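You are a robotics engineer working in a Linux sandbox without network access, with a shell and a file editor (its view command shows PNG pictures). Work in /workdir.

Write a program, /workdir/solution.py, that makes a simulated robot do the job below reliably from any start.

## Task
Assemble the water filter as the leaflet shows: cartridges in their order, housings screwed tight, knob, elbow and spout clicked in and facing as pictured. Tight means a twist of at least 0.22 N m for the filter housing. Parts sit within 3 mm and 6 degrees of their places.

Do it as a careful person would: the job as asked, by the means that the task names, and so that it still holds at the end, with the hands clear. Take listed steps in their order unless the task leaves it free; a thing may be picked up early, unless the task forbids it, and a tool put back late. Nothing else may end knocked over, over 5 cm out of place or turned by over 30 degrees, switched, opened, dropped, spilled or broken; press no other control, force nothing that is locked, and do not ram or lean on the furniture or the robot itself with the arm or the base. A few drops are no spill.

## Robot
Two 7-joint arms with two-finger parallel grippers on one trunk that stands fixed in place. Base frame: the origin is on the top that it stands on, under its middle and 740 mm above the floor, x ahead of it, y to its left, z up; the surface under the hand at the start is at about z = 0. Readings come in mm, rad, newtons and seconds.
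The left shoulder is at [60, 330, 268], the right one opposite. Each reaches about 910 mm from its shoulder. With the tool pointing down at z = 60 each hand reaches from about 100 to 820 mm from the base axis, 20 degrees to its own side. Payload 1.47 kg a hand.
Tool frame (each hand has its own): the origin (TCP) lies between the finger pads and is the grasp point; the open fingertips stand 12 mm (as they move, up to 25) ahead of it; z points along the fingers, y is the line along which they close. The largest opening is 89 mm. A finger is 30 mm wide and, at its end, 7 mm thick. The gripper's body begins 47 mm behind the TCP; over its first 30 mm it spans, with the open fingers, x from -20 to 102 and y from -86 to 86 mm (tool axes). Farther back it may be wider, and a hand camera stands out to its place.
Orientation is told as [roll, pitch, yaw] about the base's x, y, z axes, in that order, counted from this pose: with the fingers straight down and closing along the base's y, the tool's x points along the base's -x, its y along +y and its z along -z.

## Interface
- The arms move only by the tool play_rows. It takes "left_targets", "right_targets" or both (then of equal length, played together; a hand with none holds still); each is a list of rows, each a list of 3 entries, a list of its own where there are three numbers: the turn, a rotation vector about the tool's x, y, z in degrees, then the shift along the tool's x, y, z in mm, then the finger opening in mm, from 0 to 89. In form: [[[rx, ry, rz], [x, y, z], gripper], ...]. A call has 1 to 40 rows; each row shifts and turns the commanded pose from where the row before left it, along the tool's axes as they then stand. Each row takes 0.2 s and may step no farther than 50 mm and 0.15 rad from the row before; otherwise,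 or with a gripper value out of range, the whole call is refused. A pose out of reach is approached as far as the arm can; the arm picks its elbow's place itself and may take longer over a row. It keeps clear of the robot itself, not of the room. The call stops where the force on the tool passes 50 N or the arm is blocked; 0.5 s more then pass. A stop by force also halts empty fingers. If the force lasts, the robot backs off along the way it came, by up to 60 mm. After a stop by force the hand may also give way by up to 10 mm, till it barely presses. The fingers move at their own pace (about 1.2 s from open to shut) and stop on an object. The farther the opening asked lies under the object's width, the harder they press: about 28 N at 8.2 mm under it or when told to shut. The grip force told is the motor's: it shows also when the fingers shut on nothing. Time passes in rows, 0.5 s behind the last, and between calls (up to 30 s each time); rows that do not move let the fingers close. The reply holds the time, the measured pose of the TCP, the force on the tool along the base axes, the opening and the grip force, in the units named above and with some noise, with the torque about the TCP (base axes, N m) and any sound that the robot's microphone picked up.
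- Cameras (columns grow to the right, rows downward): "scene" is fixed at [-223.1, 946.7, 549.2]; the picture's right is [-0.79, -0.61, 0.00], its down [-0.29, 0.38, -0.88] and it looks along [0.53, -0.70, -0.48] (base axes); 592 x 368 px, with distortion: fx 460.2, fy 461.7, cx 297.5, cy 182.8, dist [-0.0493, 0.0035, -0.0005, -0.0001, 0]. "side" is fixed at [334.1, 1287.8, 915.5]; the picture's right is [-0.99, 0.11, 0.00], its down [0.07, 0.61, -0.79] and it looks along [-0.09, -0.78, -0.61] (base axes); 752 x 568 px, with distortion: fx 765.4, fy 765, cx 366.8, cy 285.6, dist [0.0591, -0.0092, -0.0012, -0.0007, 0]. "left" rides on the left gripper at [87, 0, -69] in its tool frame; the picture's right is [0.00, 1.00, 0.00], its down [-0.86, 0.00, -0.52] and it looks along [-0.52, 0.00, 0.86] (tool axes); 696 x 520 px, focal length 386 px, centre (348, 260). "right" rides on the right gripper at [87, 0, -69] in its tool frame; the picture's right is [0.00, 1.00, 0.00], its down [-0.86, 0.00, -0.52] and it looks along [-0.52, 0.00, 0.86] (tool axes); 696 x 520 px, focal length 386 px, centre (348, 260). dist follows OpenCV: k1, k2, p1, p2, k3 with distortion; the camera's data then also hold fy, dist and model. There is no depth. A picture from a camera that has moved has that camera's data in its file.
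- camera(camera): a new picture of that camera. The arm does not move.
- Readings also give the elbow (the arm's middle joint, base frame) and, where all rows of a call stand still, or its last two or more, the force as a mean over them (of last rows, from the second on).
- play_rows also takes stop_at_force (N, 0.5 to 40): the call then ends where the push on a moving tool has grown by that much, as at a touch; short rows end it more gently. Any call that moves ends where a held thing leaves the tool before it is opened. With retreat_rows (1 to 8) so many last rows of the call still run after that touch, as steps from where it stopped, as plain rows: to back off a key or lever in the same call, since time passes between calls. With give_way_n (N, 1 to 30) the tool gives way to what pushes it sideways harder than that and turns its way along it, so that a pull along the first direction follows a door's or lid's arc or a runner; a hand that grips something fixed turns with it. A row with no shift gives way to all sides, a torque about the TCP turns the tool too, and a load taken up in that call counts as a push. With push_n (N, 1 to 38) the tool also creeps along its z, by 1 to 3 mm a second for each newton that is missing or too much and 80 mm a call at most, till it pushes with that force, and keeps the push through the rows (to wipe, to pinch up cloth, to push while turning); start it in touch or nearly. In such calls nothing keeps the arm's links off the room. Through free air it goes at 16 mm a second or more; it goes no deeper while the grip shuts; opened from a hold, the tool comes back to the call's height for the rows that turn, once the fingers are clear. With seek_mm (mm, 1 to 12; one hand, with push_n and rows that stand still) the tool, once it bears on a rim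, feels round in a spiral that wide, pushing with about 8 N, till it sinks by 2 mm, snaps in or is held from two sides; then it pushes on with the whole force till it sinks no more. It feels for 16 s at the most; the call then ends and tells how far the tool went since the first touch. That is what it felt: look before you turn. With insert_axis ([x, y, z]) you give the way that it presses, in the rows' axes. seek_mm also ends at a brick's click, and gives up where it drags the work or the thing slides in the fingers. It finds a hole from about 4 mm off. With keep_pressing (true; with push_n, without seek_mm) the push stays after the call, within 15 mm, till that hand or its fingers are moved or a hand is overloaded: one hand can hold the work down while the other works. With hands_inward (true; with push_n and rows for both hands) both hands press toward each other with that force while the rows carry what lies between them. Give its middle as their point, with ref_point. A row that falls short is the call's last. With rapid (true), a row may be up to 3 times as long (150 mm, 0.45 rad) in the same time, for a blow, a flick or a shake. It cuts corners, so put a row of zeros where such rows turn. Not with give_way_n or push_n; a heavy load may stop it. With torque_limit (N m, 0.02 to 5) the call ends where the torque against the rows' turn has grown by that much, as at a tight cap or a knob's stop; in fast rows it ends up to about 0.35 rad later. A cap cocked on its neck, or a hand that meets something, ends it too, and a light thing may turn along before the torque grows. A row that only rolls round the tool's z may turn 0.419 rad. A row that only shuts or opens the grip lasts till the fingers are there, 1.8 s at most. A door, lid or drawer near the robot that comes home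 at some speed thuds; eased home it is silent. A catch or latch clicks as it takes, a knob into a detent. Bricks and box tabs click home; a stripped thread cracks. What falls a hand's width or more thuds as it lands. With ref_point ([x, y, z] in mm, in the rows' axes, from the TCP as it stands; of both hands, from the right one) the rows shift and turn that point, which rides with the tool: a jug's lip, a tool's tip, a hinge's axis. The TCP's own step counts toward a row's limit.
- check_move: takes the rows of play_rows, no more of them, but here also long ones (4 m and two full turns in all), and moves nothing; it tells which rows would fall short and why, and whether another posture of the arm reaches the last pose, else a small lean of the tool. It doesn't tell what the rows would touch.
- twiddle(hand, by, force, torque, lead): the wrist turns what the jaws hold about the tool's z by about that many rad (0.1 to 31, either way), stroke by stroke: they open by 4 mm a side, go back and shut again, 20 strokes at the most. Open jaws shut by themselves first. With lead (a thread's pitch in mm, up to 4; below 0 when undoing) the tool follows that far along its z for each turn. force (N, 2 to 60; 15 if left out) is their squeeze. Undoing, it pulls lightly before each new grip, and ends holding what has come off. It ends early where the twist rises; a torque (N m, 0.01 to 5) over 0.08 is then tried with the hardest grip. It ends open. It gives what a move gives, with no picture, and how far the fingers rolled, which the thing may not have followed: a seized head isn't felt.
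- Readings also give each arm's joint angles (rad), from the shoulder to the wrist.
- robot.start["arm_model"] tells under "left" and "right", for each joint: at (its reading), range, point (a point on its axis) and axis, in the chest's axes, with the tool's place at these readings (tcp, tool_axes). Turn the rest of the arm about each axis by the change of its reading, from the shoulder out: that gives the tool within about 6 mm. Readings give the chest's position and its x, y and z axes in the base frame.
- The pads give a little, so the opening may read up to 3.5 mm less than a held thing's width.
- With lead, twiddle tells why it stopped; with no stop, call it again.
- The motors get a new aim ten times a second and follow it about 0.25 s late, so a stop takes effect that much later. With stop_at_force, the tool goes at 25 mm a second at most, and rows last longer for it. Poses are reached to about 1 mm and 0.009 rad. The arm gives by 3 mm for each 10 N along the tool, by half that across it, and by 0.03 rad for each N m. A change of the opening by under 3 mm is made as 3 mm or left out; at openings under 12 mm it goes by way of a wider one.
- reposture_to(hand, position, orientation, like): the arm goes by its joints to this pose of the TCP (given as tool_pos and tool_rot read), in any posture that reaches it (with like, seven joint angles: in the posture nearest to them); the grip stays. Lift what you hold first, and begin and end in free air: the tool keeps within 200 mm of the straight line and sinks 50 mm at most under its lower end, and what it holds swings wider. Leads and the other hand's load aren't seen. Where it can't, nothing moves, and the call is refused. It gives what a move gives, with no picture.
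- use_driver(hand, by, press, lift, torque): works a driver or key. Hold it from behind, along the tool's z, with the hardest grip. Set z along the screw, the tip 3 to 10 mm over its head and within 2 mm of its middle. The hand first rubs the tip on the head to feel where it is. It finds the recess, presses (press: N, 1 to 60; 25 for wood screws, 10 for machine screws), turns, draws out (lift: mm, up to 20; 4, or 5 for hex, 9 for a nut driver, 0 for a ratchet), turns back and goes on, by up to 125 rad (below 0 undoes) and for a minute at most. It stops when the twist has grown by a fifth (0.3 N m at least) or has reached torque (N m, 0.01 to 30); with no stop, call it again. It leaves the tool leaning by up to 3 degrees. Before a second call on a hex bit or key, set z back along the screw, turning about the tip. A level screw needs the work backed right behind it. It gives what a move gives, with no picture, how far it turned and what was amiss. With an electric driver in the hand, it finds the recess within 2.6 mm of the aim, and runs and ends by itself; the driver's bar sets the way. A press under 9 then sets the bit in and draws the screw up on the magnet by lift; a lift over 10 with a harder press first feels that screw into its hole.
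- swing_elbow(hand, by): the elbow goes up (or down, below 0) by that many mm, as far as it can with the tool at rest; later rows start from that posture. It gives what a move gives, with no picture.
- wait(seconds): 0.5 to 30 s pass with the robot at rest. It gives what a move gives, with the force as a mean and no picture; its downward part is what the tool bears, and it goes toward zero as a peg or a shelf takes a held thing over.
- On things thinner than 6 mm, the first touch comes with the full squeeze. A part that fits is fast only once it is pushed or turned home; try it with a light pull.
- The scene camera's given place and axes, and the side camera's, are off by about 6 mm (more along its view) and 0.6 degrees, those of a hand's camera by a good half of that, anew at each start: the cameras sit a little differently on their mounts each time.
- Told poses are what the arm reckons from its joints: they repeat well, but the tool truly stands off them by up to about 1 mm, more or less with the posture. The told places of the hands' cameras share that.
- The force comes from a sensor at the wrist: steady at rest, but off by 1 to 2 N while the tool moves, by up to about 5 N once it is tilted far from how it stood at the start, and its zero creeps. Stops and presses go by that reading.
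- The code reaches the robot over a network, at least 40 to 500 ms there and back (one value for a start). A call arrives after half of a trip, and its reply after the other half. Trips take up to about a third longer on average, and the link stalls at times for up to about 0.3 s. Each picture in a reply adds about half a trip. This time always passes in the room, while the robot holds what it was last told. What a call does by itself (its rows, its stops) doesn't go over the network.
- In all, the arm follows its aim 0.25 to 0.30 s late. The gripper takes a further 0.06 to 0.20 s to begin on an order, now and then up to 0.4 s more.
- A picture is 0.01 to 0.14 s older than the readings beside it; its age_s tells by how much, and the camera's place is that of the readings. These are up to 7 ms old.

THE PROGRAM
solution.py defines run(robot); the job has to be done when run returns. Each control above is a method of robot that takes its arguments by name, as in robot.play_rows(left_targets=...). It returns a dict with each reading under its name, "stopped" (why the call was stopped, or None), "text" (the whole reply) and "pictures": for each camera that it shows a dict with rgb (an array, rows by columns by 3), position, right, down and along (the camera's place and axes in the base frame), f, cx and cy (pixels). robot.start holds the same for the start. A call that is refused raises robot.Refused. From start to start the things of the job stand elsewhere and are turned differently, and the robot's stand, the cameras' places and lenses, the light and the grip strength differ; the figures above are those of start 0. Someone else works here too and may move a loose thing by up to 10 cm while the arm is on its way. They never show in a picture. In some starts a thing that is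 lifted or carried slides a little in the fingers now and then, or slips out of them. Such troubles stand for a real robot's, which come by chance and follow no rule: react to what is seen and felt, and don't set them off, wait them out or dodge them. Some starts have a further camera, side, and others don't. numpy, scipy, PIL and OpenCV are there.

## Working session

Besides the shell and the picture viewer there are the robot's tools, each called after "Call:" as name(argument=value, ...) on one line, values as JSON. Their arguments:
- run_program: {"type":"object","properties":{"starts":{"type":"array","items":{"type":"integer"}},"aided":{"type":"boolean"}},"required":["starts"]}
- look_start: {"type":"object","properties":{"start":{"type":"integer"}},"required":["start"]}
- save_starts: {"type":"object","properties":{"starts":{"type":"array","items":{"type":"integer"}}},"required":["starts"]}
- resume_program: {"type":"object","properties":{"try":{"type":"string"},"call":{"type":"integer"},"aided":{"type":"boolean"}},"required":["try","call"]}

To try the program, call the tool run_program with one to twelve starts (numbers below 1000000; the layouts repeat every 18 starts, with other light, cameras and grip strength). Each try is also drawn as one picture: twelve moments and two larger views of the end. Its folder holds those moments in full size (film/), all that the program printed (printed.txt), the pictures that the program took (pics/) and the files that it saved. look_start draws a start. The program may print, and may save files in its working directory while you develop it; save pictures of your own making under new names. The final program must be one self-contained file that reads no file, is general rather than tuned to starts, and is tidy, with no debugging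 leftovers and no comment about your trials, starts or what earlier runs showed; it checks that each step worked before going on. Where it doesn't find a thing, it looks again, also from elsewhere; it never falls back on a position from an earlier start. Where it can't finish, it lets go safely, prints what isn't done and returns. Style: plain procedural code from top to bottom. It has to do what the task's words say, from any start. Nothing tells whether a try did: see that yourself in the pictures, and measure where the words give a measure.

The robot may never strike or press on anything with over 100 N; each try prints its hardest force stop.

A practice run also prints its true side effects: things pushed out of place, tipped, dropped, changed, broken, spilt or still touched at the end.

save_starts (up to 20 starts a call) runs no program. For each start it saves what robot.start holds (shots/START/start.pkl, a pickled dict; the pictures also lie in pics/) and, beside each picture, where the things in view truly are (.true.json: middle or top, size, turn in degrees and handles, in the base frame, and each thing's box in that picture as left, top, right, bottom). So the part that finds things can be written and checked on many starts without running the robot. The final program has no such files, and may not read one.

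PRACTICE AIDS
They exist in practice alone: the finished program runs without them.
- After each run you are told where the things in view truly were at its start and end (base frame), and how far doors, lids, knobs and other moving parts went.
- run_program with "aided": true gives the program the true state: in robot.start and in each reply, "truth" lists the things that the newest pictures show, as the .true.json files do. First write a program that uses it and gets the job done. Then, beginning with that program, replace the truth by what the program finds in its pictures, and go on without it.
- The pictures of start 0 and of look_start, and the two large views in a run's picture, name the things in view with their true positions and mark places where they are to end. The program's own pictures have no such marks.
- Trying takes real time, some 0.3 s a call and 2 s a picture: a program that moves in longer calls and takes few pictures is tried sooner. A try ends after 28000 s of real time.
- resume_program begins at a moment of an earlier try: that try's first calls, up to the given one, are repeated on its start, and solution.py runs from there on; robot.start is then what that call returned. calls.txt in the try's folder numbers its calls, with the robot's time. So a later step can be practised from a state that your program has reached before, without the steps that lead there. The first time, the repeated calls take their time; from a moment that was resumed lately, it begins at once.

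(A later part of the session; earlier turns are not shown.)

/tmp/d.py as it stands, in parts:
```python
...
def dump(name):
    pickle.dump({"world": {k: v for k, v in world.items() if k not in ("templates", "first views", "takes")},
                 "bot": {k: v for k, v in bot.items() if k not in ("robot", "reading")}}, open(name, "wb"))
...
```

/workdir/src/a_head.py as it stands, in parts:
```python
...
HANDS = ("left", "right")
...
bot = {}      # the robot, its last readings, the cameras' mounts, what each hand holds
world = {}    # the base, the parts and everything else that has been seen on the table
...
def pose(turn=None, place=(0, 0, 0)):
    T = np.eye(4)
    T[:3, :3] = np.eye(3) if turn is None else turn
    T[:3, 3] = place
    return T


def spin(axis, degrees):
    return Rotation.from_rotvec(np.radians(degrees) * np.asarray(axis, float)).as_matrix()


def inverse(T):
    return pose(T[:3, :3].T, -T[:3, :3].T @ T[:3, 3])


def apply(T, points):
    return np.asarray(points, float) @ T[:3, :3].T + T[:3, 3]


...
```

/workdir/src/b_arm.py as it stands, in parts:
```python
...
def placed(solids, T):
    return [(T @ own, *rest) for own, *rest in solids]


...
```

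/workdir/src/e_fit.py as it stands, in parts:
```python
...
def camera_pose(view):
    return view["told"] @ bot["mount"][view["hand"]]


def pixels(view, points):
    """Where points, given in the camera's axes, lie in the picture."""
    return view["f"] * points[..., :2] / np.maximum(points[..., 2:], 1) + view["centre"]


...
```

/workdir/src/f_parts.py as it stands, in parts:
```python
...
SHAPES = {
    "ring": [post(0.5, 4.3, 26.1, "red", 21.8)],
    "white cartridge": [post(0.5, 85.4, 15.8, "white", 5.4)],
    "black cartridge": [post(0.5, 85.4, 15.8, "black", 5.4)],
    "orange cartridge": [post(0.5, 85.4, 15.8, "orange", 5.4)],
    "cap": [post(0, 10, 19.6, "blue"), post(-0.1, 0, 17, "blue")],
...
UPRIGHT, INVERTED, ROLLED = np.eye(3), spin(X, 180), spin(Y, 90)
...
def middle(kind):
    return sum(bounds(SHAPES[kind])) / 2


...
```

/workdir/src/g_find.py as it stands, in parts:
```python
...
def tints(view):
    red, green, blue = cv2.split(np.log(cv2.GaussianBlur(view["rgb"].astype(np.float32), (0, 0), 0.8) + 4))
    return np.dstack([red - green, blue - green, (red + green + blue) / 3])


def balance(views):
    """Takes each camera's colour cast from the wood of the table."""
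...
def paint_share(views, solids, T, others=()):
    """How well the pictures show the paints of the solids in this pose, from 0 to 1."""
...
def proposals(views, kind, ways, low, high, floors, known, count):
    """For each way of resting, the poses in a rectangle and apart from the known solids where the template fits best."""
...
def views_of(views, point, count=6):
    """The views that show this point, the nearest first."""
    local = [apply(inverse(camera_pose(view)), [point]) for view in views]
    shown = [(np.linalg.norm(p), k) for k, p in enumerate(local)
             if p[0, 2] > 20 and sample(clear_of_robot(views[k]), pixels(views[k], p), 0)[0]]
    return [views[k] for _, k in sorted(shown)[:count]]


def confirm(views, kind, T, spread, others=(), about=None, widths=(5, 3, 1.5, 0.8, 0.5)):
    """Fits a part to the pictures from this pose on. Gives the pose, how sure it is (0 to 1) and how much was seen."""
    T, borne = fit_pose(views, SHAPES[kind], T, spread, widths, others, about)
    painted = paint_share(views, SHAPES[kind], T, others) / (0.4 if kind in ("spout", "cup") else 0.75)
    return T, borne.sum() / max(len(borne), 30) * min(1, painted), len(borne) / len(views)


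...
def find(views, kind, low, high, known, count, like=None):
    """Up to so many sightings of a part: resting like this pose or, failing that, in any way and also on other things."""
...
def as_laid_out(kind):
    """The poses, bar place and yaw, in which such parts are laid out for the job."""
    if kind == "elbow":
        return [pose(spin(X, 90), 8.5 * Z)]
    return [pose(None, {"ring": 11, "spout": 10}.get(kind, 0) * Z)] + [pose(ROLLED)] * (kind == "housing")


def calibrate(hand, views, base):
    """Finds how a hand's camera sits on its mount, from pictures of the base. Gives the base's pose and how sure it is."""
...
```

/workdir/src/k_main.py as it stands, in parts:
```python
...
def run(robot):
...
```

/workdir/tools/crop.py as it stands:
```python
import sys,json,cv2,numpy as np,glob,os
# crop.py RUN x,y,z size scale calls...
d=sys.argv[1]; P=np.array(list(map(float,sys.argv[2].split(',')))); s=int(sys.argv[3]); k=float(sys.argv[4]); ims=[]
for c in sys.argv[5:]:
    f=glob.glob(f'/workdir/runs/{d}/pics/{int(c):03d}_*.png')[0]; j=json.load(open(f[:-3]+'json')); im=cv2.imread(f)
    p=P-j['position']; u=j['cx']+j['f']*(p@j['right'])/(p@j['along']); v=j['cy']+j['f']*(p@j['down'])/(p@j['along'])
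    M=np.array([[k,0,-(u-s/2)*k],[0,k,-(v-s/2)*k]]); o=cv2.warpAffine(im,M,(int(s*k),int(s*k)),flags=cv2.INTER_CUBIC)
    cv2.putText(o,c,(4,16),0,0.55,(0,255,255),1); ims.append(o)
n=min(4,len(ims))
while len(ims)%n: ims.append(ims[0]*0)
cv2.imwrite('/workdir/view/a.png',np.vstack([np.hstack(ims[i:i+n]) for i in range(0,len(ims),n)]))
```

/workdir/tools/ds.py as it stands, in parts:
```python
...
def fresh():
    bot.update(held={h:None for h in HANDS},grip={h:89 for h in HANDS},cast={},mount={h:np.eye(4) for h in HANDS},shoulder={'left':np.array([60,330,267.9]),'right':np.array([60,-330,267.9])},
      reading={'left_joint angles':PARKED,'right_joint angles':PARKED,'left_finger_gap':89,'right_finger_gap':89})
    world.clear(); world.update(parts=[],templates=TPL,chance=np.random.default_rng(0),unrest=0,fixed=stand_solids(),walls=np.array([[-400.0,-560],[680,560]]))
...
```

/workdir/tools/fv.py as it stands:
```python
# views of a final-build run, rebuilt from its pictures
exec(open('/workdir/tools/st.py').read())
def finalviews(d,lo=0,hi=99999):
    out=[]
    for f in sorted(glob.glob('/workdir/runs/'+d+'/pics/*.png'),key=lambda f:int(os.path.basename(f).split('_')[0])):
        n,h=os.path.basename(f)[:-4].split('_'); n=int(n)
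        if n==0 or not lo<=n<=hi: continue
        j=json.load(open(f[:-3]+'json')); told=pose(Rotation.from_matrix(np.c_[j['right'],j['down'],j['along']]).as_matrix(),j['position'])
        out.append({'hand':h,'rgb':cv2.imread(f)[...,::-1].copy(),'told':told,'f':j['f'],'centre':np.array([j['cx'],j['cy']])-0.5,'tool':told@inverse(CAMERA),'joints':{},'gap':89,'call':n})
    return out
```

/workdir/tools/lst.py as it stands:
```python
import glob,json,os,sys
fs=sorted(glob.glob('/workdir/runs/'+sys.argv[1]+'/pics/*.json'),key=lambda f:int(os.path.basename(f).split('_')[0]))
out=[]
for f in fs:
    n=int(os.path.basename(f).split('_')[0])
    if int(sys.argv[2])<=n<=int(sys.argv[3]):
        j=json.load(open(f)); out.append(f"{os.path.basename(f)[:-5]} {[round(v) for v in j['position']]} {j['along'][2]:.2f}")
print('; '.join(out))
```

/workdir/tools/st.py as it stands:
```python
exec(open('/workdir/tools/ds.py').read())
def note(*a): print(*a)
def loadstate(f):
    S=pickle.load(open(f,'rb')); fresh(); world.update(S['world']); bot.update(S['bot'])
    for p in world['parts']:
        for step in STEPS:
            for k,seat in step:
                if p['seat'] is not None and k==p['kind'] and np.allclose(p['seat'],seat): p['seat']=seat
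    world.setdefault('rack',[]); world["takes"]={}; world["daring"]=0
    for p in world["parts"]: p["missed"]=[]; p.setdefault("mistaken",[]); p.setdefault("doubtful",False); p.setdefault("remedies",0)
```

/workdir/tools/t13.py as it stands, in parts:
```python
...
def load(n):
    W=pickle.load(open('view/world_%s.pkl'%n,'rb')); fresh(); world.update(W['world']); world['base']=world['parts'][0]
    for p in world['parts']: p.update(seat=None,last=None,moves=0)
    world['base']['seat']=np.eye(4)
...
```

Call:
run_program(starts=[198,199,200,201,202,203,204,210,211,215])

```text
start 198: the program ran to its end; ended at 1883 s after 869 calls; force stops 0; side effects: none; picture: runs/049_start198/film.png
truly, at the start (base frame, mm): filter base middle [245.0, 195.0, 29.0], turned -90.0 degrees; sealing ring middle [87.0, 475.0, 13.0], turned 89.0 degrees; sediment cartridge middle [324.0, 412.0, 43.0], turned 39.0 degrees; cartridge cap middle [412.0, 352.0, 6.0], turned 79.0 degrees; sealing ring middle [170.0, 474.0, 13.0], turned 89.0 degrees; carbon cartridge middle [420.0, 600.0, 43.0], turned -13.0 degrees; cartridge cap middle [135.0, 229.0, 6.0], turned -2.0 degrees; sealing ring middle [253.0, 473.0, 13.0], turned 89.0 degrees; mineral cartridge middle [16.0, 472.0, 43.0], turned 65.0 degrees; cartridge cap middle [387.0, 287.0, 6.0], turned -178.0 degrees; drip cup middle [366.0, 12.0, 10.0], turned 165.0 degrees; filter housing middle [416.0, 146.0, 26.0], turned 124.0 degrees; filter housing middle [488.0, -121.0, 26.0], turned -112.0 degrees; filter housing middle [71.0, -108.0, 26.0], turned -42.0 degrees; filter spout middle [327.0, -146.0, 88.0], turned -94.0 degrees; inlet elbow middle [354.0, 134.0, 8.0], turned 112.0 degrees
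truly, at the end (base frame, mm): filter base middle [245.0, 196.0, 29.0], turned -90.0 degrees; sealing ring middle [264.0, 132.0, 34.0], turned -16.0 degrees; sediment cartridge middle [264.0, 295.0, 75.0], turned 24.0 degrees; cartridge cap middle [264.0, 213.0, 117.0], turned -11.0 degrees; sealing ring middle [266.0, 213.0, 34.0], turned 1.0 degrees; carbon cartridge middle [265.0, 214.0, 75.0], turned -74.0 degrees; sealing ring middle [264.0, 296.0, 34.0], turned 46.0 degrees; mineral cartridge middle [264.0, 132.0, 75.0], turned -71.0 degrees; cartridge cap middle [265.0, 295.0, 117.0], turned -148.0 degrees; drip cup middle [217.0, 58.0, 42.0], turned -135.0 degrees; filter housing middle [265.0, 214.0, 86.0], turned -115.0 degrees; filter housing middle [265.0, 296.0, 86.0], turned 95.0 degrees; filter housing middle [265.0, 132.0, 86.0], turned -134.0 degrees; filter spout middle [251.0, 57.0, 112.0], turned -89.0 degrees; inlet elbow middle [215.0, 356.0, 54.0], turned -91.0 degrees; tap knob middle [205.0, 173.0, 48.0], turned -85.0 degrees
the fingers met something on their way to the housing
the housing does not go in
The water filter is assembled.

start 199: the program ran to its end; ended at 1722 s after 808 calls; force stops 0; side effects: none; picture: runs/049_start199/film.png
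truly, at the start (base frame, mm): filter base middle [302.0, 159.0, 29.0], turned -91.0 degrees; sealing ring middle [232.0, 531.0, 13.0], turned 87.0 degrees; sediment cartridge middle [414.0, 609.0, 43.0], turned -152.0 degrees; cartridge cap middle [275.0, 447.0, 6.0], turned 5.0 degrees; sealing ring middle [315.0, 527.0, 13.0], turned 87.0 degrees; carbon cartridge middle [109.0, 579.0, 43.0], turned 180.0 degrees; cartridge cap middle [418.0, 293.0, 6.0], turned 28.0 degrees; sealing ring middle [398.0, 523.0, 13.0], turned 87.0 degrees; mineral cartridge middle [510.0, 577.0, 43.0], turned 22.0 degrees; cartridge cap middle [440.0, 198.0, 6.0], turned 170.0 degrees; drip cup middle [451.0, 0.0, 10.0], turned -112.0 degrees; filter housing middle [147.0, 150.0, 26.0], turned -138.0 degrees; filter housing middle [182.0, -125.0, 26.0], turned 166.0 degrees; filter housing middle [460.0, 112.0, 26.0], turned -2.0 degrees; filter spout middle [379.0, -109.0, 88.0], turned -81.0 degrees; inlet elbow middle [149.0, 8.0, 8.0], turned 21.0 degrees
truly, at the end (base frame, mm): filter base middle [302.0, 159.0, 29.0], turned -90.0 degrees; sealing ring middle [322.0, 96.0, 34.0], turned -124.0 degrees; sediment cartridge middle [323.0, 260.0, 75.0], turned 163.0 degrees; cartridge cap middle [321.0, 94.0, 117.0], turned -55.0 degrees; sealing ring middle [322.0, 178.0, 34.0], turned 31.0 degrees; carbon cartridge middle [322.0, 177.0, 75.0], turned 90.0 degrees; cartridge cap middle [323.0, 260.0, 117.0], turned -15.0 degrees; sealing ring middle [323.0, 259.0, 34.0], turned 72.0 degrees; mineral cartridge middle [321.0, 95.0, 75.0], turned -53.0 degrees; cartridge cap middle [322.0, 176.0, 117.0], turned 171.0 degrees; drip cup middle [273.0, 22.0, 42.0], turned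 -153.0 degrees; filter housing middle [322.0, 177.0, 86.0], turned -42.0 degrees; filter housing middle [323.0, 259.0, 86.0], turned -27.0 degrees; filter housing middle [322.0, 95.0, 86.0], turned -119.0 degrees; filter spout middle [307.0, 22.0, 112.0], turned -91.0 degrees; inlet elbow middle [273.0, 320.0, 54.0], turned -90.0 degrees
the left arm was stopped: stopped (left hand): the held thing left the tool; the commanded pose is now the measured one
the ring slipped out of the left hand
the left hand was stopped: stopped in row 5 (left hand): the held thing left the tool; the commanded pose is now the measured one
the cup slipped out of the left hand
the fingers did not close on the elbow
The water filter is assembled.

start 200: the program ran to its end; ended at 1727 s after 740 calls; force stops 0; side effects: none; picture: runs/049_start200/film.png
truly, at the start (base frame, mm): filter base middle [298.0, 52.0, 29.0], turned -92.0 degrees; sealing ring middle [360.0, 333.0, 13.0], turned 99.0 degrees; sediment cartridge middle [213.0, 412.0, 43.0], turned 33.0 degrees; cartridge cap middle [427.0, 102.0, 6.0], turned 121.0 degrees; sealing ring middle [442.0, 346.0, 13.0], turned 99.0 degrees; carbon cartridge middle [493.0, 119.0, 43.0], turned -7.0 degrees; cartridge cap middle [134.0, 240.0, 6.0], turned 120.0 degrees; sealing ring middle [524.0, 359.0, 13.0], turned 99.0 degrees; mineral cartridge middle [499.0, 426.0, 43.0], turned 30.0 degrees; cartridge cap middle [450.0, -26.0, 6.0], turned 116.0 degrees; drip cup middle [415.0, -118.0, 10.0], turned 170.0 degrees; filter housing middle [119.0, -67.0, 26.0], turned 140.0 degrees; filter housing middle [150.0, -220.0, 26.0], turned 78.0 degrees; filter housing middle [480.0, -217.0, 26.0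], turned -165.0 degrees; filter spout middle [373.0, -277.0, 88.0], turned -90.0 degrees; inlet elbow middle [389.0, -336.0, 8.0], turned 152.0 degrees
truly, at the end (base frame, mm): filter base middle [298.0, 52.0, 29.0], turned -92.0 degrees; sealing ring middle [318.0, 69.0, 34.0], turned 58.0 degrees; sediment cartridge middle [321.0, 151.0, 75.0], turned -105.0 degrees; cartridge cap middle [318.0, 68.0, 117.0], turned 104.0 degrees; sealing ring middle [321.0, 152.0, 34.0], turned 72.0 degrees; carbon cartridge middle [318.0, 69.0, 75.0], turned 22.0 degrees; cartridge cap middle [315.0, -13.0, 117.0], turned -31.0 degrees; sealing ring middle [317.0, -13.0, 34.0], turned -116.0 degrees; mineral cartridge middle [316.0, -13.0, 75.0], turned -31.0 degrees; cartridge cap middle [321.0, 150.0, 117.0], turned 130.0 degrees; drip cup middle [266.0, -85.0, 42.0], turned 153.0 degrees; filter housing middle [316.0, -13.0, 86.0], turned -51.0 degrees; filter housing middle [321.0, 151.0, 86.0], turned 41.0 degrees; filter housing middle [318.0, 69.0, 86.0], turned -59.0 degrees; filter spout middle [300.0, -87.0, 112.0], turned -92.0 degrees; inlet elbow middle [273.0, 213.0, 54.0], turned -92.0 degrees
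The water filter is assembled.

start 201: the program ran to its end; ended at 1795 s after 686 calls; force stops 0; side effects: none; picture: runs/049_start201/film.png
truly, at the start (base frame, mm): filter base middle [308.0, 50.0, 29.0], turned -93.0 degrees; sealing ring middle [286.0, 349.0, 13.0], turned 100.0 degrees; sediment cartridge middle [191.0, 109.0, 43.0], turned 131.0 degrees; cartridge cap middle [466.0, 277.0, 6.0], turned 158.0 degrees; sealing ring middle [368.0, 364.0, 13.0], turned 100.0 degrees; carbon cartridge middle [570.0, 323.0, 43.0], turned 116.0 degrees; cartridge cap middle [148.0, 219.0, 6.0], turned -50.0 degrees; sealing ring middle [450.0, 378.0, 13.0], turned 100.0 degrees; mineral cartridge middle [190.0, 371.0, 43.0], turned -171.0 degrees; cartridge cap middle [169.0, 5.0, 6.0], turned 105.0 degrees; drip cup middle [196.0, -85.0, 10.0], turned 101.0 degrees; filter housing middle [311.0, -200.0, 26.0], turned -44.0 degrees; filter housing middle [496.0, -269.0, 26.0], turned -79.0 degrees; filter housing middle [468.0, -41.0, 26.0], turned 47.0 degrees; filter spout middle [300.0, -313.0, 88.0], turned -93.0 degrees; inlet elbow middle [380.0, -162.0, 8.0], turned -103.0 degrees
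truly, at the end (base frame, mm): filter base middle [309.0, 50.0, 29.0], turned -94.0 degrees; sealing ring middle [325.0, -15.0, 34.0], turned -83.0 degrees; sediment cartridge middle [334.0, 148.0, 75.0], turned 158.0 degrees; cartridge cap middle [334.0, 148.0, 117.0], turned 110.0 degrees; sealing ring middle [330.0, 68.0, 34.0], turned 40.0 degrees; carbon cartridge middle [329.0, 66.0, 75.0], turned 38.0 degrees; cartridge cap middle [325.0, -15.0, 117.0], turned -55.0 degrees; sealing ring middle [335.0, 149.0, 34.0], turned 70.0 degrees; mineral cartridge middle [324.0, -15.0, 75.0], turned 111.0 degrees; cartridge cap middle [330.0, 66.0, 117.0], turned 88.0 degrees; drip cup middle [272.0, -86.0, 42.0], turned 119.0 degrees; filter housing middle [335.0, 149.0, 86.0], turned 96.0 degrees; filter housing middle [330.0, 67.0, 86.0], turned 90.0 degrees; filter housing middle [325.0, -15.0, 86.0], turned 74.0 degrees; filter spout middle [306.0, -88.0, 112.0], turned -93.0 degrees; inlet elbow middle [288.0, 213.0, 54.0], turned -94.0 degrees
The water filter is assembled.

start 202: the program ran to its end; ended at 2175 s after 1327 calls; force stops 0; side effects: none; picture: runs/049_start202/film.png
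truly, at the start (base frame, mm): filter base middle [271.0, -71.0, 29.0], turned -93.0 degrees; sealing ring middle [210.0, 187.0, 13.0], turned 93.0 degrees; sediment cartridge middle [497.0, 265.0, 43.0], turned -51.0 degrees; cartridge cap middle [385.0, 281.0, 6.0], turned 173.0 degrees; sealing ring middle [292.0, 192.0, 13.0], turned 93.0 degrees; carbon cartridge middle [146.0, 44.0, 43.0], turned 162.0 degrees; cartridge cap middle [463.0, 168.0, 6.0], turned -142.0 degrees; sealing ring middle [375.0, 197.0, 13.0], turned 93.0 degrees; mineral cartridge middle [127.0, 134.0, 43.0], turned -131.0 degrees; cartridge cap middle [261.0, -333.0, 6.0], turned -40.0 degrees; drip cup middle [137.0, -77.0, 10.0], turned -127.0 degrees; filter housing middle [40.0, -209.0, 26.0], turned 34.0 degrees; filter housing middle [424.0, -93.0, 26.0], turned -24.0 degrees; filter housing middle [349.0, -350.0, 26.0], turned 91.0 degrees; filter spout middle [288.0, -452.0, 88.0], turned -94.0 degrees; inlet elbow middle [421.0, -244.0, 8.0], turned -36.0 degrees
truly, at the end (base frame, mm): filter base middle [271.0, -73.0, 29.0], turned -93.0 degrees; sealing ring middle [289.0, -138.0, 34.0], turned -124.0 degrees; sediment cartridge middle [497.0, 265.0, 43.0], turned -51.0 degrees; cartridge cap middle [385.0, 281.0, 6.0], turned 173.0 degrees; sealing ring middle [290.0, -57.0, 34.0], turned 58.0 degrees; carbon cartridge middle [291.0, -56.0, 75.0], turned 54.0 degrees; cartridge cap middle [463.0, 168.0, 6.0], turned -142.0 degrees; sealing ring middle [297.0, 25.0, 34.0], turned 73.0 degrees; mineral cartridge middle [287.0, -139.0, 75.0], turned -135.0 degrees; cartridge cap middle [261.0, -333.0, 6.0], turned -40.0 degrees; drip cup middle [110.0, -101.0, 10.0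], turned -108.0 degrees; filter housing middle [40.0, -209.0, 26.0], turned 34.0 degrees; filter housing middle [110.0, 137.0, 26.0], turned 75.0 degrees; filter housing middle [349.0, -350.0, 26.0], turned 91.0 degrees; filter spout middle [288.0, -452.0, 88.0], turned -94.0 degrees; inlet elbow middle [421.0, -244.0, 8.0], turned -36.0 degrees
the right arm was stopped: stopped (right hand): the held thing left the tool; the commanded pose is now the measured one
the ring slipped out of the right hand
the ring is not where it was
the ring is not where it was
the ring is not where it was
the ring has moved
the ring is not where it was
the ring is not where it was
the ring is not where it was
no hand can get at the ring
it does not show how the black cartridge sits in the hand
the white cartridge is not where it was
no hand can get at the white cartridge
no hand can get at the white cartridge
no hand can get at the white cartridge
no hand can get at the white cartridge
no hand can get at the white cartridge
no hand can get at the white cartridge
no hand can get at the white cartridge
no hand can get at the white cartridge
Not in place: white cartridge, cap, cap, cap, housing, housing, housing, knob, cup, elbow, spout

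start 203: the program ran to its end; ended at 1745 s after 842 calls; force stops 0; side effects: none; picture: runs/049_start203/film.png
truly, at the start (base frame, mm): filter base middle [285.0, 207.0, 29.0], turned -89.0 degrees; sealing ring middle [186.0, 480.0, 13.0], turned 82.0 degrees; sediment cartridge middle [161.0, 248.0, 43.0], turned 72.0 degrees; cartridge cap middle [401.0, 76.0, 6.0], turned 146.0 degrees; sealing ring middle [268.0, 469.0, 13.0], turned 82.0 degrees; carbon cartridge middle [535.0, 460.0, 43.0], turned 158.0 degrees; cartridge cap middle [440.0, 247.0, 6.0], turned 2.0 degrees; sealing ring middle [350.0, 458.0, 13.0], turned 82.0 degrees; mineral cartridge middle [403.0, 354.0, 43.0], turned 16.0 degrees; cartridge cap middle [474.0, 349.0, 6.0], turned -158.0 degrees; drip cup middle [474.0, 180.0, 10.0], turned 54.0 degrees; filter housing middle [448.0, -21.0, 26.0], turned 88.0 degrees; filter housing middle [342.0, -13.0, 50.0], turned 81.0 degrees; filter housing middle [137.0, 54.0, 26.0], turned 77.0 degrees; filter spout middle [395.0, -132.0, 88.0], turned -83.0 degrees; inlet elbow middle [194.0, -126.0, 8.0], turned 61.0 degrees
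truly, at the end (base frame, mm): filter base middle [283.0, 208.0, 29.0], turned -89.0 degrees; sealing ring middle [304.0, 145.0, 34.0], turned -23.0 degrees; sediment cartridge middle [301.0, 308.0, 75.0], turned -166.0 degrees; cartridge cap middle [306.0, 144.0, 117.0], turned 177.0 degrees; sealing ring middle [303.0, 226.0, 34.0], turned 21.0 degrees; carbon cartridge middle [303.0, 226.0, 75.0], turned 129.0 degrees; cartridge cap middle [301.0, 308.0, 117.0], turned 4.0 degrees; sealing ring middle [302.0, 309.0, 34.0], turned 152.0 degrees; mineral cartridge middle [305.0, 144.0, 75.0], turned -28.0 degrees; cartridge cap middle [304.0, 226.0, 117.0], turned 112.0 degrees; drip cup middle [258.0, 70.0, 42.0], turned 70.0 degrees; filter housing middle [303.0, 227.0, 86.0], turned -111.0 degrees; filter housing middle [301.0, 309.0, 86.0], turned 121.0 degrees; filter housing middle [305.0, 145.0, 86.0], turned 85.0 degrees; filter spout middle [293.0, 71.0, 112.0], turned -90.0 degrees; inlet elbow middle [250.0, 368.0, 54.0], turned -89.0 degrees
the cap has moved
the elbow does not go in
The water filter is assembled.

start 204: the program ran to its end; ended at 1623 s after 756 calls; force stops 0; side effects: none; picture: runs/049_start204/film.png
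truly, at the start (base frame, mm): filter base middle [322.0, 6.0, 29.0], turned -93.0 degrees; sealing ring middle [156.0, 374.0, 13.0], turned 84.0 degrees; sediment cartridge middle [40.0, 162.0, 43.0], turned -22.0 degrees; cartridge cap middle [429.0, 325.0, 6.0], turned 21.0 degrees; sealing ring middle [238.0, 365.0, 13.0], turned 84.0 degrees; carbon cartridge middle [401.0, 460.0, 43.0], turned 155.0 degrees; cartridge cap middle [195.0, 230.0, 6.0], turned 51.0 degrees; sealing ring middle [321.0, 356.0, 13.0], turned 84.0 degrees; mineral cartridge middle [468.0, 175.0, 43.0], turned 99.0 degrees; cartridge cap middle [485.0, 60.0, 6.0], turned 27.0 degrees; drip cup middle [101.0, -70.0, 10.0], turned 43.0 degrees; filter housing middle [539.0, -237.0, 26.0], turned 88.0 degrees; filter housing middle [170.0, 104.0, 26.0], turned -98.0 degrees; filter housing middle [480.0, -49.0, 26.0], turned -86.0 degrees; filter spout middle [359.0, -281.0, 88.0], turned -98.0 degrees; inlet elbow middle [181.0, -88.0, 8.0], turned -26.0 degrees
truly, at the end (base frame, mm): filter base middle [322.0, 6.0, 29.0], turned -93.0 degrees; sealing ring middle [339.0, -60.0, 34.0], turned -70.0 degrees; sediment cartridge middle [347.0, 104.0, 75.0], turned -25.0 degrees; cartridge cap middle [347.0, 104.0, 117.0], turned -12.0 degrees; sealing ring middle [342.0, 22.0, 34.0], turned -110.0 degrees; carbon cartridge middle [343.0, 23.0, 75.0], turned 92.0 degrees; cartridge cap middle [343.0, 23.0, 117.0], turned 123.0 degrees; sealing ring middle [346.0, 105.0, 34.0], turned 14.0 degrees; mineral cartridge middle [339.0, -59.0, 75.0], turned 67.0 degrees; cartridge cap middle [339.0, -59.0, 117.0], turned -80.0 degrees; drip cup middle [288.0, -131.0, 42.0], turned 156.0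 degrees; filter housing middle [343.0, 23.0, 86.0], turned 120.0 degrees; filter housing middle [346.0, 105.0, 86.0], turned -115.0 degrees; filter housing middle [339.0, -59.0, 86.0], turned -88.0 degrees; filter spout middle [322.0, -133.0, 112.0], turned -91.0 degrees; inlet elbow middle [299.0, 168.0, 54.0], turned -93.0 degrees
the fingers did not close on the cap
The water filter is assembled.

start 210: the program ran to its end; ended at 1549 s after 699 calls; force stops 0; side effects: none; picture: runs/049_start210/film.png
truly, at the start (base frame, mm): filter base middle [316.0, 177.0, 29.0], turned -89.0 degrees; sealing ring middle [269.0, 470.0, 13.0], turned 99.0 degrees; sediment cartridge middle [520.0, 509.0, 43.0], turned -100.0 degrees; cartridge cap middle [139.0, 482.0, 6.0], turned 76.0 degrees; sealing ring middle [351.0, 483.0, 13.0], turned 99.0 degrees; carbon cartridge middle [495.0, 116.0, 43.0], turned -152.0 degrees; cartridge cap middle [457.0, 219.0, 6.0], turned 178.0 degrees; sealing ring middle [433.0, 497.0, 13.0], turned 99.0 degrees; mineral cartridge middle [432.0, 293.0, 43.0], turned -115.0 degrees; cartridge cap middle [481.0, 400.0, 6.0], turned -64.0 degrees; drip cup middle [477.0, -96.0, 10.0], turned -78.0 degrees; filter housing middle [140.0, -98.0, 26.0], turned -5.0 degrees; filter housing middle [331.0, -97.0, 26.0], turned 40.0 degrees; filter housing middle [164.0, 9.0, 26.0], turned -51.0 degrees; filter spout middle [361.0, -202.0, 88.0], turned -94.0 degrees; inlet elbow middle [475.0, -173.0, 8.0], turned -111.0 degrees
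truly, at the end (base frame, mm): filter base middle [314.0, 177.0, 29.0], turned -89.0 degrees; sealing ring middle [335.0, 114.0, 34.0], turned -56.0 degrees; sediment cartridge middle [332.0, 277.0, 75.0], turned -127.0 degrees; cartridge cap middle [335.0, 112.0, 117.0], turned -15.0 degrees; sealing ring middle [332.0, 278.0, 34.0], turned 67.0 degrees; carbon cartridge middle [335.0, 196.0, 75.0], turned -31.0 degrees; cartridge cap middle [333.0, 276.0, 117.0], turned -137.0 degrees; sealing ring middle [334.0, 195.0, 34.0], turned 85.0 degrees; mineral cartridge middle [335.0, 113.0, 75.0], turned -144.0 degrees; cartridge cap middle [335.0, 196.0, 117.0], turned -94.0 degrees; drip cup middle [289.0, 39.0, 42.0], turned -76.0 degrees; filter housing middle [334.0, 195.0, 86.0], turned -80.0 degrees; filter housing middle [333.0, 277.0, 86.0], turned -79.0 degrees; filter housing middle [335.0, 113.0, 86.0], turned -11.0 degrees; filter spout middle [323.0, 40.0, 112.0], turned -90.0 degrees; inlet elbow middle [282.0, 337.0, 54.0], turned -90.0 degrees
The water filter is assembled.

start 211: the program ran to its end; ended at 1837 s after 895 calls; force stops 0; side effects: none; picture: runs/049_start211/film.png
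truly, at the start (base frame, mm): filter base middle [245.0, 95.0, 29.0], turned -90.0 degrees; sealing ring middle [161.0, 383.0, 13.0], turned 101.0 degrees; sediment cartridge middle [65.0, 112.0, 43.0], turned 18.0 degrees; cartridge cap middle [414.0, 385.0, 6.0], turned 102.0 degrees; sealing ring middle [242.0, 398.0, 13.0], turned 101.0 degrees; carbon cartridge middle [355.0, 0.0, 43.0], turned 152.0 degrees; cartridge cap middle [387.0, 315.0, 6.0], turned -128.0 degrees; sealing ring middle [324.0, 414.0, 13.0], turned 101.0 degrees; mineral cartridge middle [449.0, 225.0, 43.0], turned 32.0 degrees; cartridge cap middle [375.0, -93.0, 6.0], turned 45.0 degrees; drip cup middle [124.0, -25.0, 10.0], turned 159.0 degrees; filter housing middle [61.0, -168.0, 26.0], turned -145.0 degrees; filter housing middle [414.0, 107.0, 26.0], turned -92.0 degrees; filter housing middle [413.0, -158.0, 26.0], turned -110.0 degrees; filter spout middle [293.0, -177.0, 88.0], turned -93.0 degrees; inlet elbow middle [410.0, 20.0, 8.0], turned -35.0 degrees
truly, at the end (base frame, mm): filter base middle [245.0, 95.0, 29.0], turned -90.0 degrees; sealing ring middle [264.0, 31.0, 34.0], turned -75.0 degrees; sediment cartridge middle [265.0, 195.0, 75.0], turned 77.0 degrees; cartridge cap middle [265.0, 113.0, 117.0], turned 56.0 degrees; sealing ring middle [265.0, 113.0, 34.0], turned 39.0 degrees; carbon cartridge middle [264.0, 113.0, 75.0], turned 152.0 degrees; cartridge cap middle [265.0, 195.0, 117.0], turned -143.0 degrees; sealing ring middle [265.0, 195.0, 34.0], turned 118.0 degrees; mineral cartridge middle [265.0, 31.0, 75.0], turned 56.0 degrees; cartridge cap middle [265.0, 31.0, 117.0], turned 119.0 degrees; drip cup middle [216.0, -43.0, 42.0], turned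 53.0 degrees; filter housing middle [265.0, 31.0, 86.0], turned 121.0 degrees; filter housing middle [265.0, 195.0, 86.0], turned -61.0 degrees; filter housing middle [265.0, 113.0, 86.0], turned -162.0 degrees; filter spout middle [251.0, -44.0, 112.0], turned -89.0 degrees; inlet elbow middle [216.0, 256.0, 54.0], turned -91.0 degrees
the fingers did not close on the ring
the left arm was stopped: stopped (left hand): the held thing left the tool; the commanded pose is now the measured one
the ring slipped out of the left hand
the housing has moved
the fingers did not close on the knob
The water filter is assembled.

start 215: the program ran to its end; ended at 1694 s after 747 calls; force stops 0; side effects: none; picture: runs/049_start215/film.png
truly, at the start (base frame, mm): filter base middle [295.0, 145.0, 29.0], turned -90.0 degrees; sealing ring middle [203.0, 513.0, 13.0], turned 83.0 degrees; sediment cartridge middle [261.0, 427.0, 43.0], turned -119.0 degrees; cartridge cap middle [414.0, 346.0, 6.0], turned 149.0 degrees; sealing ring middle [285.0, 503.0, 13.0], turned 83.0 degrees; carbon cartridge middle [408.0, 11.0, 43.0], turned -60.0 degrees; cartridge cap middle [452.0, 227.0, 6.0], turned -39.0 degrees; sealing ring middle [368.0, 492.0, 13.0], turned 83.0 degrees; mineral cartridge middle [482.0, 359.0, 43.0], turned -89.0 degrees; cartridge cap middle [434.0, 99.0, 6.0], turned -166.0 degrees; drip cup middle [425.0, -84.0, 10.0], turned -3.0 degrees; filter housing middle [308.0, -101.0, 26.0], turned -123.0 degrees; filter housing middle [98.0, -183.0, 26.0], turned -47.0 degrees; filter housing middle [112.0, 92.0, 26.0], turned 84.0 degrees; filter spout middle [399.0, -199.0, 88.0], turned -97.0 degrees; inlet elbow middle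 [482.0, 34.0, 8.0], turned -129.0 degrees
truly, at the end (base frame, mm): filter base middle [295.0, 145.0, 29.0], turned -90.0 degrees; sealing ring middle [315.0, 81.0, 34.0], turned 0.0 degrees; sediment cartridge middle [315.0, 246.0, 75.0], turned -135.0 degrees; cartridge cap middle [316.0, 164.0, 117.0], turned 118.0 degrees; sealing ring middle [315.0, 162.0, 34.0], turned 17.0 degrees; carbon cartridge middle [315.0, 164.0, 75.0], turned -43.0 degrees; cartridge cap middle [316.0, 246.0, 117.0], turned -55.0 degrees; sealing ring middle [314.0, 246.0, 34.0], turned 63.0 degrees; mineral cartridge middle [315.0, 81.0, 75.0], turned -120.0 degrees; cartridge cap middle [315.0, 81.0, 117.0], turned -166.0 degrees; drip cup middle [267.0, 6.0, 42.0], turned -33.0 degrees; filter housing middle [315.0, 163.0, 86.0], turned -98.0 degrees; filter housing middle [315.0, 81.0, 86.0], turned 47.0 degrees; filter housing middle [315.0, 245.0, 86.0], turned -124.0 degrees; filter spout middle [301.0, 7.0, 112.0], turned -89.0 degrees; inlet elbow middle [265.0, 306.0, 54.0], turned -90.0 degrees
it does not show how the ring sits in the hand
the ring has moved
The water filter is assembled.
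```

View /workdir/runs/049_start198/film.png

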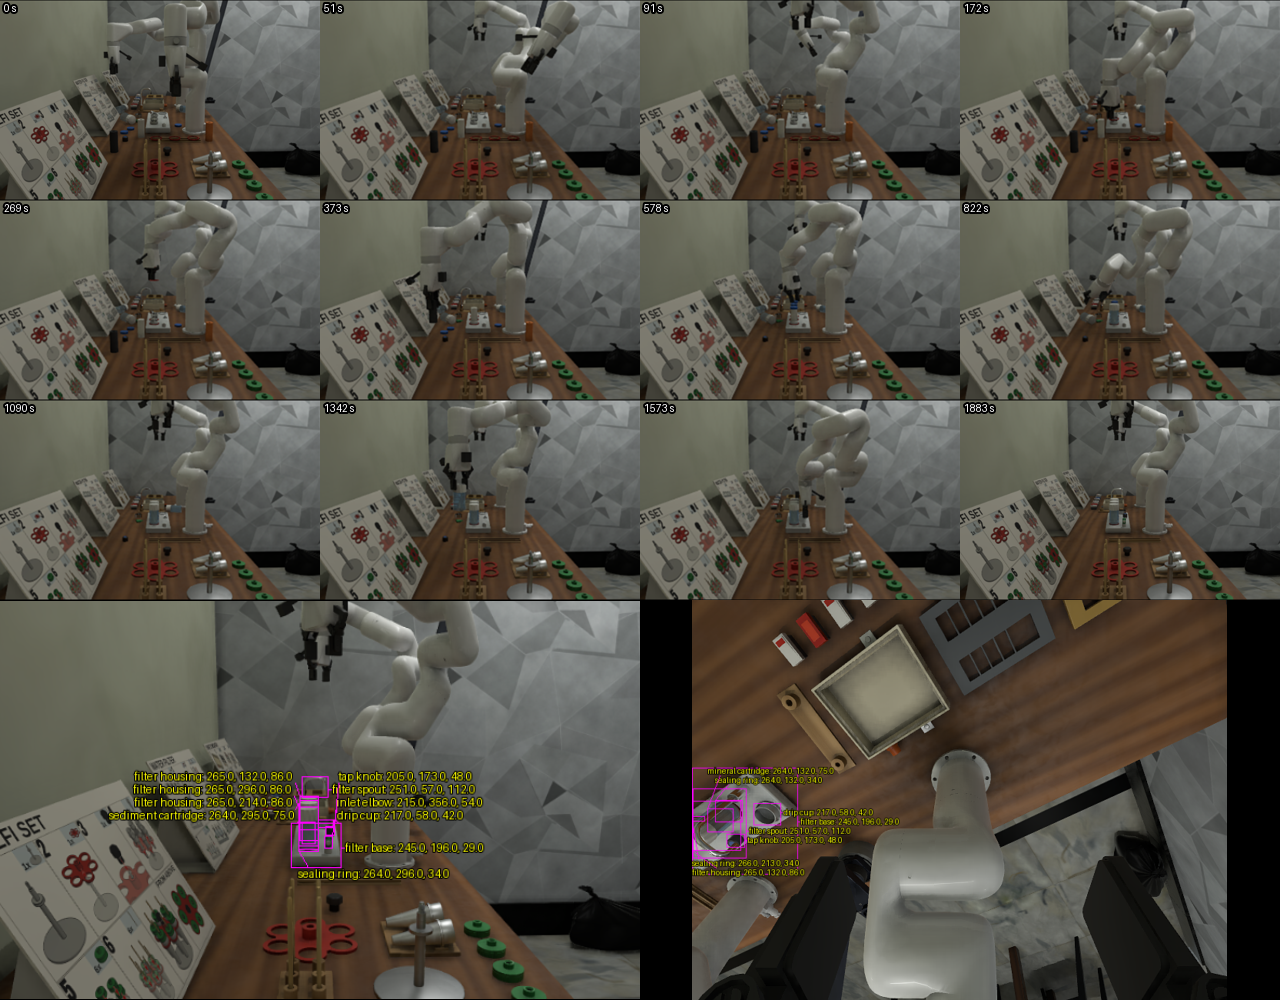

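View /workdir/runs/049_start202/film.png

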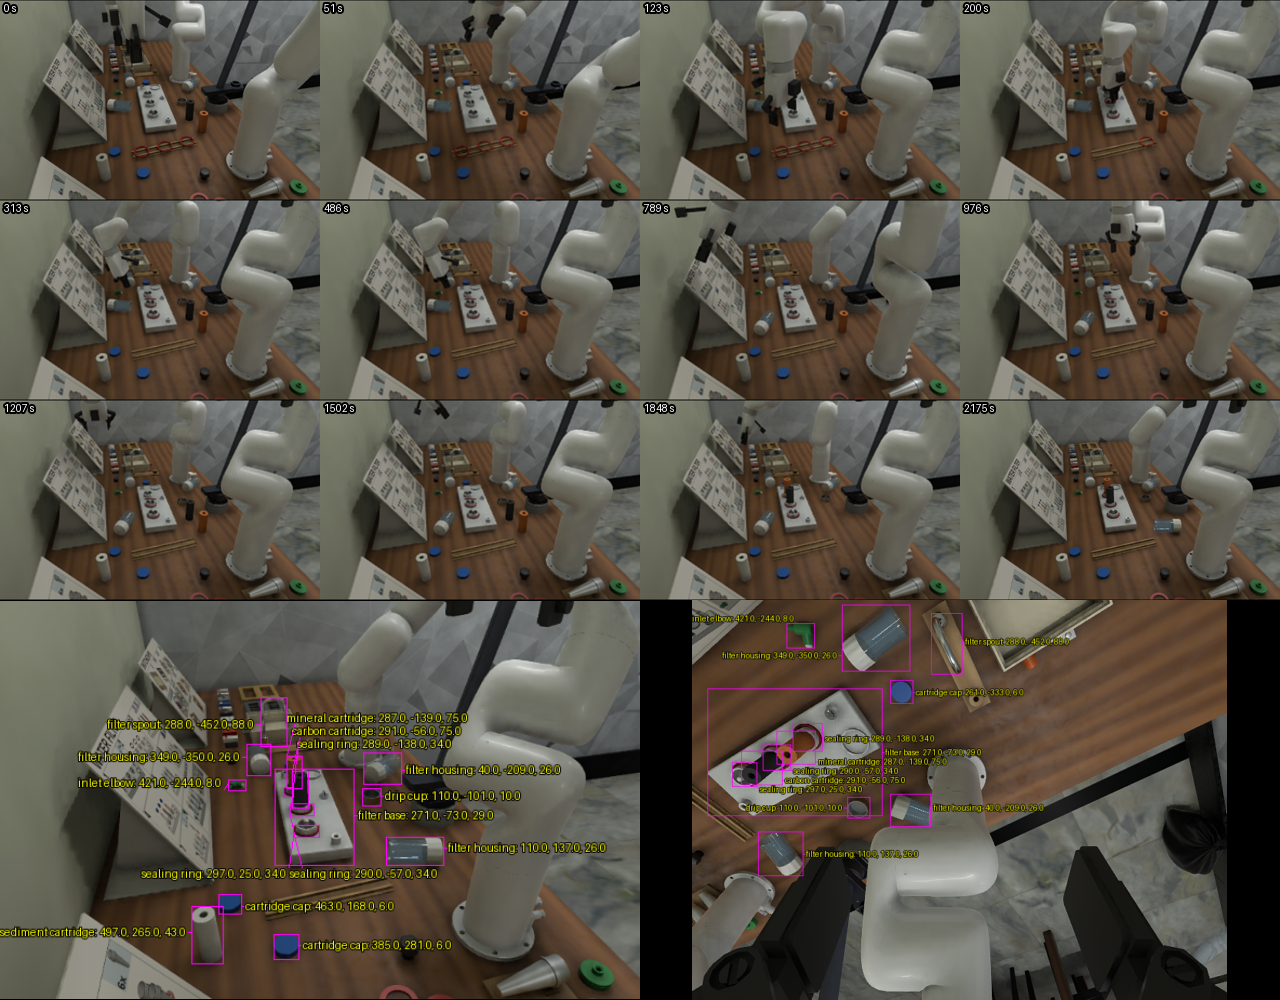

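```bash
cd /workdir; cmp solution.py dev/final_049.py && echo same; python3 tools/lst.py 049_start198 480 1100 | sed 's/_left/L/g; s/_right/R/g'
```

```text
same
482L [308, 137, 328] -0.86; 485L [309, 137, 298] -0.86; 503L [292, 133, 320] -0.86; 509R [185, -213, 200] -0.71; 521R [190, 12, 286] -0.84; 524R [-7, -31, 336] -0.94; 530R [-51, -227, 286] -0.84; 536R [190, -228, 286] -0.84; 542L [128, -118, 239] -0.95; 552L [342, 490, 148] 0.27; 562L [380, 522, 280] -0.85; 572L [242, 46, 328] -0.86; 575L [243, 46, 296] -0.85; 702L [380, 522, 281] -0.85; 713L [364, 315, 310] -0.84; 716L [167, 272, 360] -0.94; 719L [124, 73, 310] -0.84; 722L [365, 74, 310] -0.84; 726L [402, 561, 281] -0.85; 735L [181, 107, 328] -0.86; 738L [181, 108, 303] -0.86; 755L [224, 55, 320] -0.86; 758L [454, 408, 219] -0.86; 767L [118, 171, 264] -0.85; 770L [118, 172, 160] -0.85; 785L [115, 173, 251] -0.85; 790R [426, 73, 221] -0.86; 798R [193, 140, 266] -0.85; 801R [194, 142, 150] -0.86; 811R [193, 140, 253] -0.86; 817L [481, 187, 193] -0.70; 830L [266, 388, 306] -0.72; 833L [266, 387, 202] -0.73; 851L [169, 426, 271] -0.86; 859L [214, 437, 280] -0.86; 862L [214, 438, 178] -0.86; 877L [213, 438, 265] -0.86; 883R [470, -158, 320] -0.70; 891R [377, 57, 357] -0.69; 894L [252, 327, 354] -0.49; 898R [376, 58, 250] -0.69; 901L [249, 328, 249] -0.49; 916R [394, 58, 338] -0.70; 920R [364, 316, 310] -0.84; 923R [165, 273, 360] -0.94; 927R [123, 76, 310] -0.84; 930R [363, 75, 310] -0.84
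```

```bash
cd /workdir && python3 tools/crop.py 049_start198 264,132,110 220 1.4 572 575 713 716 719 722 735 738
```

```text
(no output)
```

View /workdir/view/a.png

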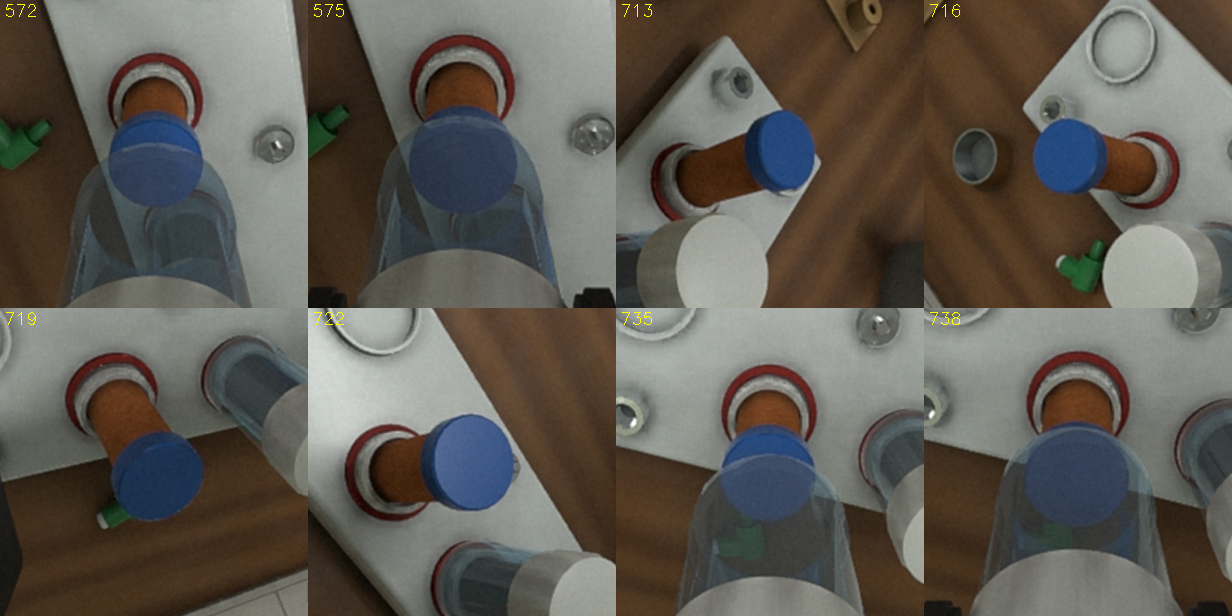

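```bash
cd /workdir && python3 - <<'E'
import glob,json,os,numpy as np
fs=sorted(glob.glob('/workdir/runs/049_start202/pics/*.json'),key=lambda f:int(os.path.basename(f).split('_')[0]))
out=[]
for f in fs:
    n=int(os.path.basename(f).split('_')[0]); j=json.load(open(f)); p=np.array(j['position']); a=np.array(j['along'])
    if n>1050 and a[2]<-0.2:
        t=p+a*(40-p[2])/a[2]; out.append(f"{n}:{t[0]:.0f},{t[1]:.0f}"+('v' if a[2]<-0.99 else ''))
print(' '.join(out))
E
```

```text
1052:159,-211v 1056:364,-432v 1059:622,-464v 1062:89,-471v 1067:622,-530 1074:100,72 1082:267,-9 1086:99,71 1096:94,60 1105:320,-13 1108:305,-37 1120:329,5 1123:140,185 1131:307,-74 1134:294,-118 1146:308,-72 1151:633,-519 1155:609,-518 1162:598,-543 1166:619,-560 1170:620,-529 1175:621,-556 1183:264,-76 1186:275,-77 1189:275,-68 1192:265,-65 1195:695,-540 1198:584,-463v 1201:584,-623v 1205:634,-543 1211:634,-542 1217:356,52v 1220:584,34v 1223:129,86v 1226:376,292v 1229:580,368v 1250:101,350 1254:360,-219v 1257:569,-230v 1260:137,-178v 1263:340,-509v 1266:560,-480v 1269:156,-476v 1273:375,83v 1276:636,69v 1280:127,65v 1283:346,339v 1287:616,355v 1290:159,288v 1294:349,-212v 1297:601,-182v 1300:111,-244v 1303:377,-450v 1306:594,-468v 1309:95,-466v 1313:516,-561 1316:495,-560 1320:495,-582 1324:511,-578 1329:505,-544 1332:485,-552 1336:478,-573 1341:487,-593 1345:507,-590 1352:517,-562 1355:495,-561 1358:496,-583 1361:511,-578 1367:428,70 1380:18,162
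```

```bash
cd /workdir && cat > tools/t62.py <<'E'
exec(open('/workdir/tools/fv.py').read())
fresh(); world.update(takes={},daring=0,middle=0); world["failed grips"]=[]
V=finalviews('049_start202',1,135); print([(v['call'],v['hand'][0]) for v in V])
V=V[:20]; balance(V); base=pose(spin(Z,-3),[271,-71,0])
for h in HANDS:
    base,s=calibrate(h,V,base); print(h,s,base[:3,3])
for v in V: v.pop('unmasked',None)
known=placed(SHAPES['base'],base); k='white cartridge'
for s,T in find(V,k,base[:2,3]-[330,520],base[:2,3]+[330,520],known,4,as_laid_out(k)): print('found %.2f'%s,apply(T,middle(k)),T[2,2])
T=pose(None,[497,265,0]); near=views_of(V,apply(T,middle(k))); print([v['call'] for v in near])
fit,s,n=confirm(near,k,T,[3,3,.5,1,1,5]); print('at truth',s,n,fit[:3,3],'paint',paint_share(near,SHAPES[k],fit),[round(paint_share([v],SHAPES[k],fit),2) for v in near])
for v in near:
    p=pixels(v,apply(inverse(camera_pose(v)),np.array([[497,265,z] for z in (20,45,70)]+[[497+10,265,85]]))).round().astype(int).clip(0,[695,519]); print(v['call'],(tints(v)-bot['cast'][v['hand']])[p[:,1],p[:,0]].round(2).tolist())
print([apply(T,middle(k))[:2].round() for T in proposals(V,k,[UPRIGHT],base[:2,3]-[330,520],base[:2,3]+[330,520],[0.5],known+world['fixed'],16)])
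pickle.dump((bot['mount'],bot['cast'],base),open('/tmp/m202.pkl','wb'))
import subprocess; subprocess.run(['python3','tools/crop.py','049_start202','497,265,43','200','1.4']+[str(v['call']) for v in near]+['1229','1287'])
E
timeout 170 python3 tools/t62.py 2>&1 | tail -22 | cut -c1-420
```

```text
[(5, 'r'), (10, 'l'), (13, 'l'), (17, 'l'), (20, 'l'), (24, 'l'), (27, 'l'), (32, 'l'), (38, 'l'), (41, 'l'), (46, 'l'), (52, 'r'), (56, 'r'), (59, 'r'), (63, 'r'), (66, 'r'), (71, 'r'), (75, 'r'), (78, 'r'), (83, 'r'), (87, 'r'), (91, 'r'), (101, 'r'), (104, 'r'), (120, 'r'), (124, 'r'), (133, 'r')]
left 0.8762765779340365 [270.68 -70.87   0.  ]
right 0.8764485344239945 [271.32 -70.54   0.  ]
found 0.40 [ 508.4  -569.49   27.04] -0.12769760614134668
[24, 13, 10, 17]
at truth 0.2848083740779945 97.25 [496.5  265.68  -0.09] paint 0.23340686274509798 [np.float64(0.36), np.float64(0.21), np.float64(0.21), np.float64(0.14)]
24 [[0.12999999523162842, -0.30000001192092896, -0.9900000095367432], [0.07000000029802322, -0.11999999731779099, -0.07000000029802322], [0.25999999046325684, -0.23999999463558197, -1.809999942779541], [0.07999999821186066, -0.12999999523162842, -0.07000000029802322]]
13 [[0.12999999523162842, -0.18000000715255737, -0.699999988079071], [0.12999999523162842, -0.18000000715255737, -0.699999988079071], [0.05999999865889549, -0.12999999523162842, -0.20000000298023224], [0.07999999821186066, -0.14000000059604645, -0.1899999976158142]]
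10 [[0.10999999940395355, -0.14000000059604645, -0.47999998927116394], [0.10999999940395355, -0.11999999731779099, -0.4399999976158142], [0.07000000029802322, -0.15000000596046448, -0.23999999463558197], [0.07000000029802322, -0.15000000596046448, -0.18000000715255737]]
17 [[0.15000000596046448, -0.23000000417232513, -0.9900000095367432], [0.15000000596046448, -0.23999999463558197, -0.9200000166893005], [0.07999999821186066, -0.14000000059604645, -0.1899999976158142], [0.07999999821186066, -0.12999999523162842, -0.18000000715255737]]
[array([ 523., -534.]), array([ 573., -534.]), array([  25., -252.]), array([  48., -212.]), array([   5., -232.]), array([ 523., -569.]), array([-57., -62.]), array([ 523., -587.]), array([ 600., -317.]), array([ 233., -514.]), array([525.,  -2.]), array([  93., -179.]), array([ 253., -522.]), array([ 590., -567.]), array([ 538., -297.]), array([ 585., -332.])]
```

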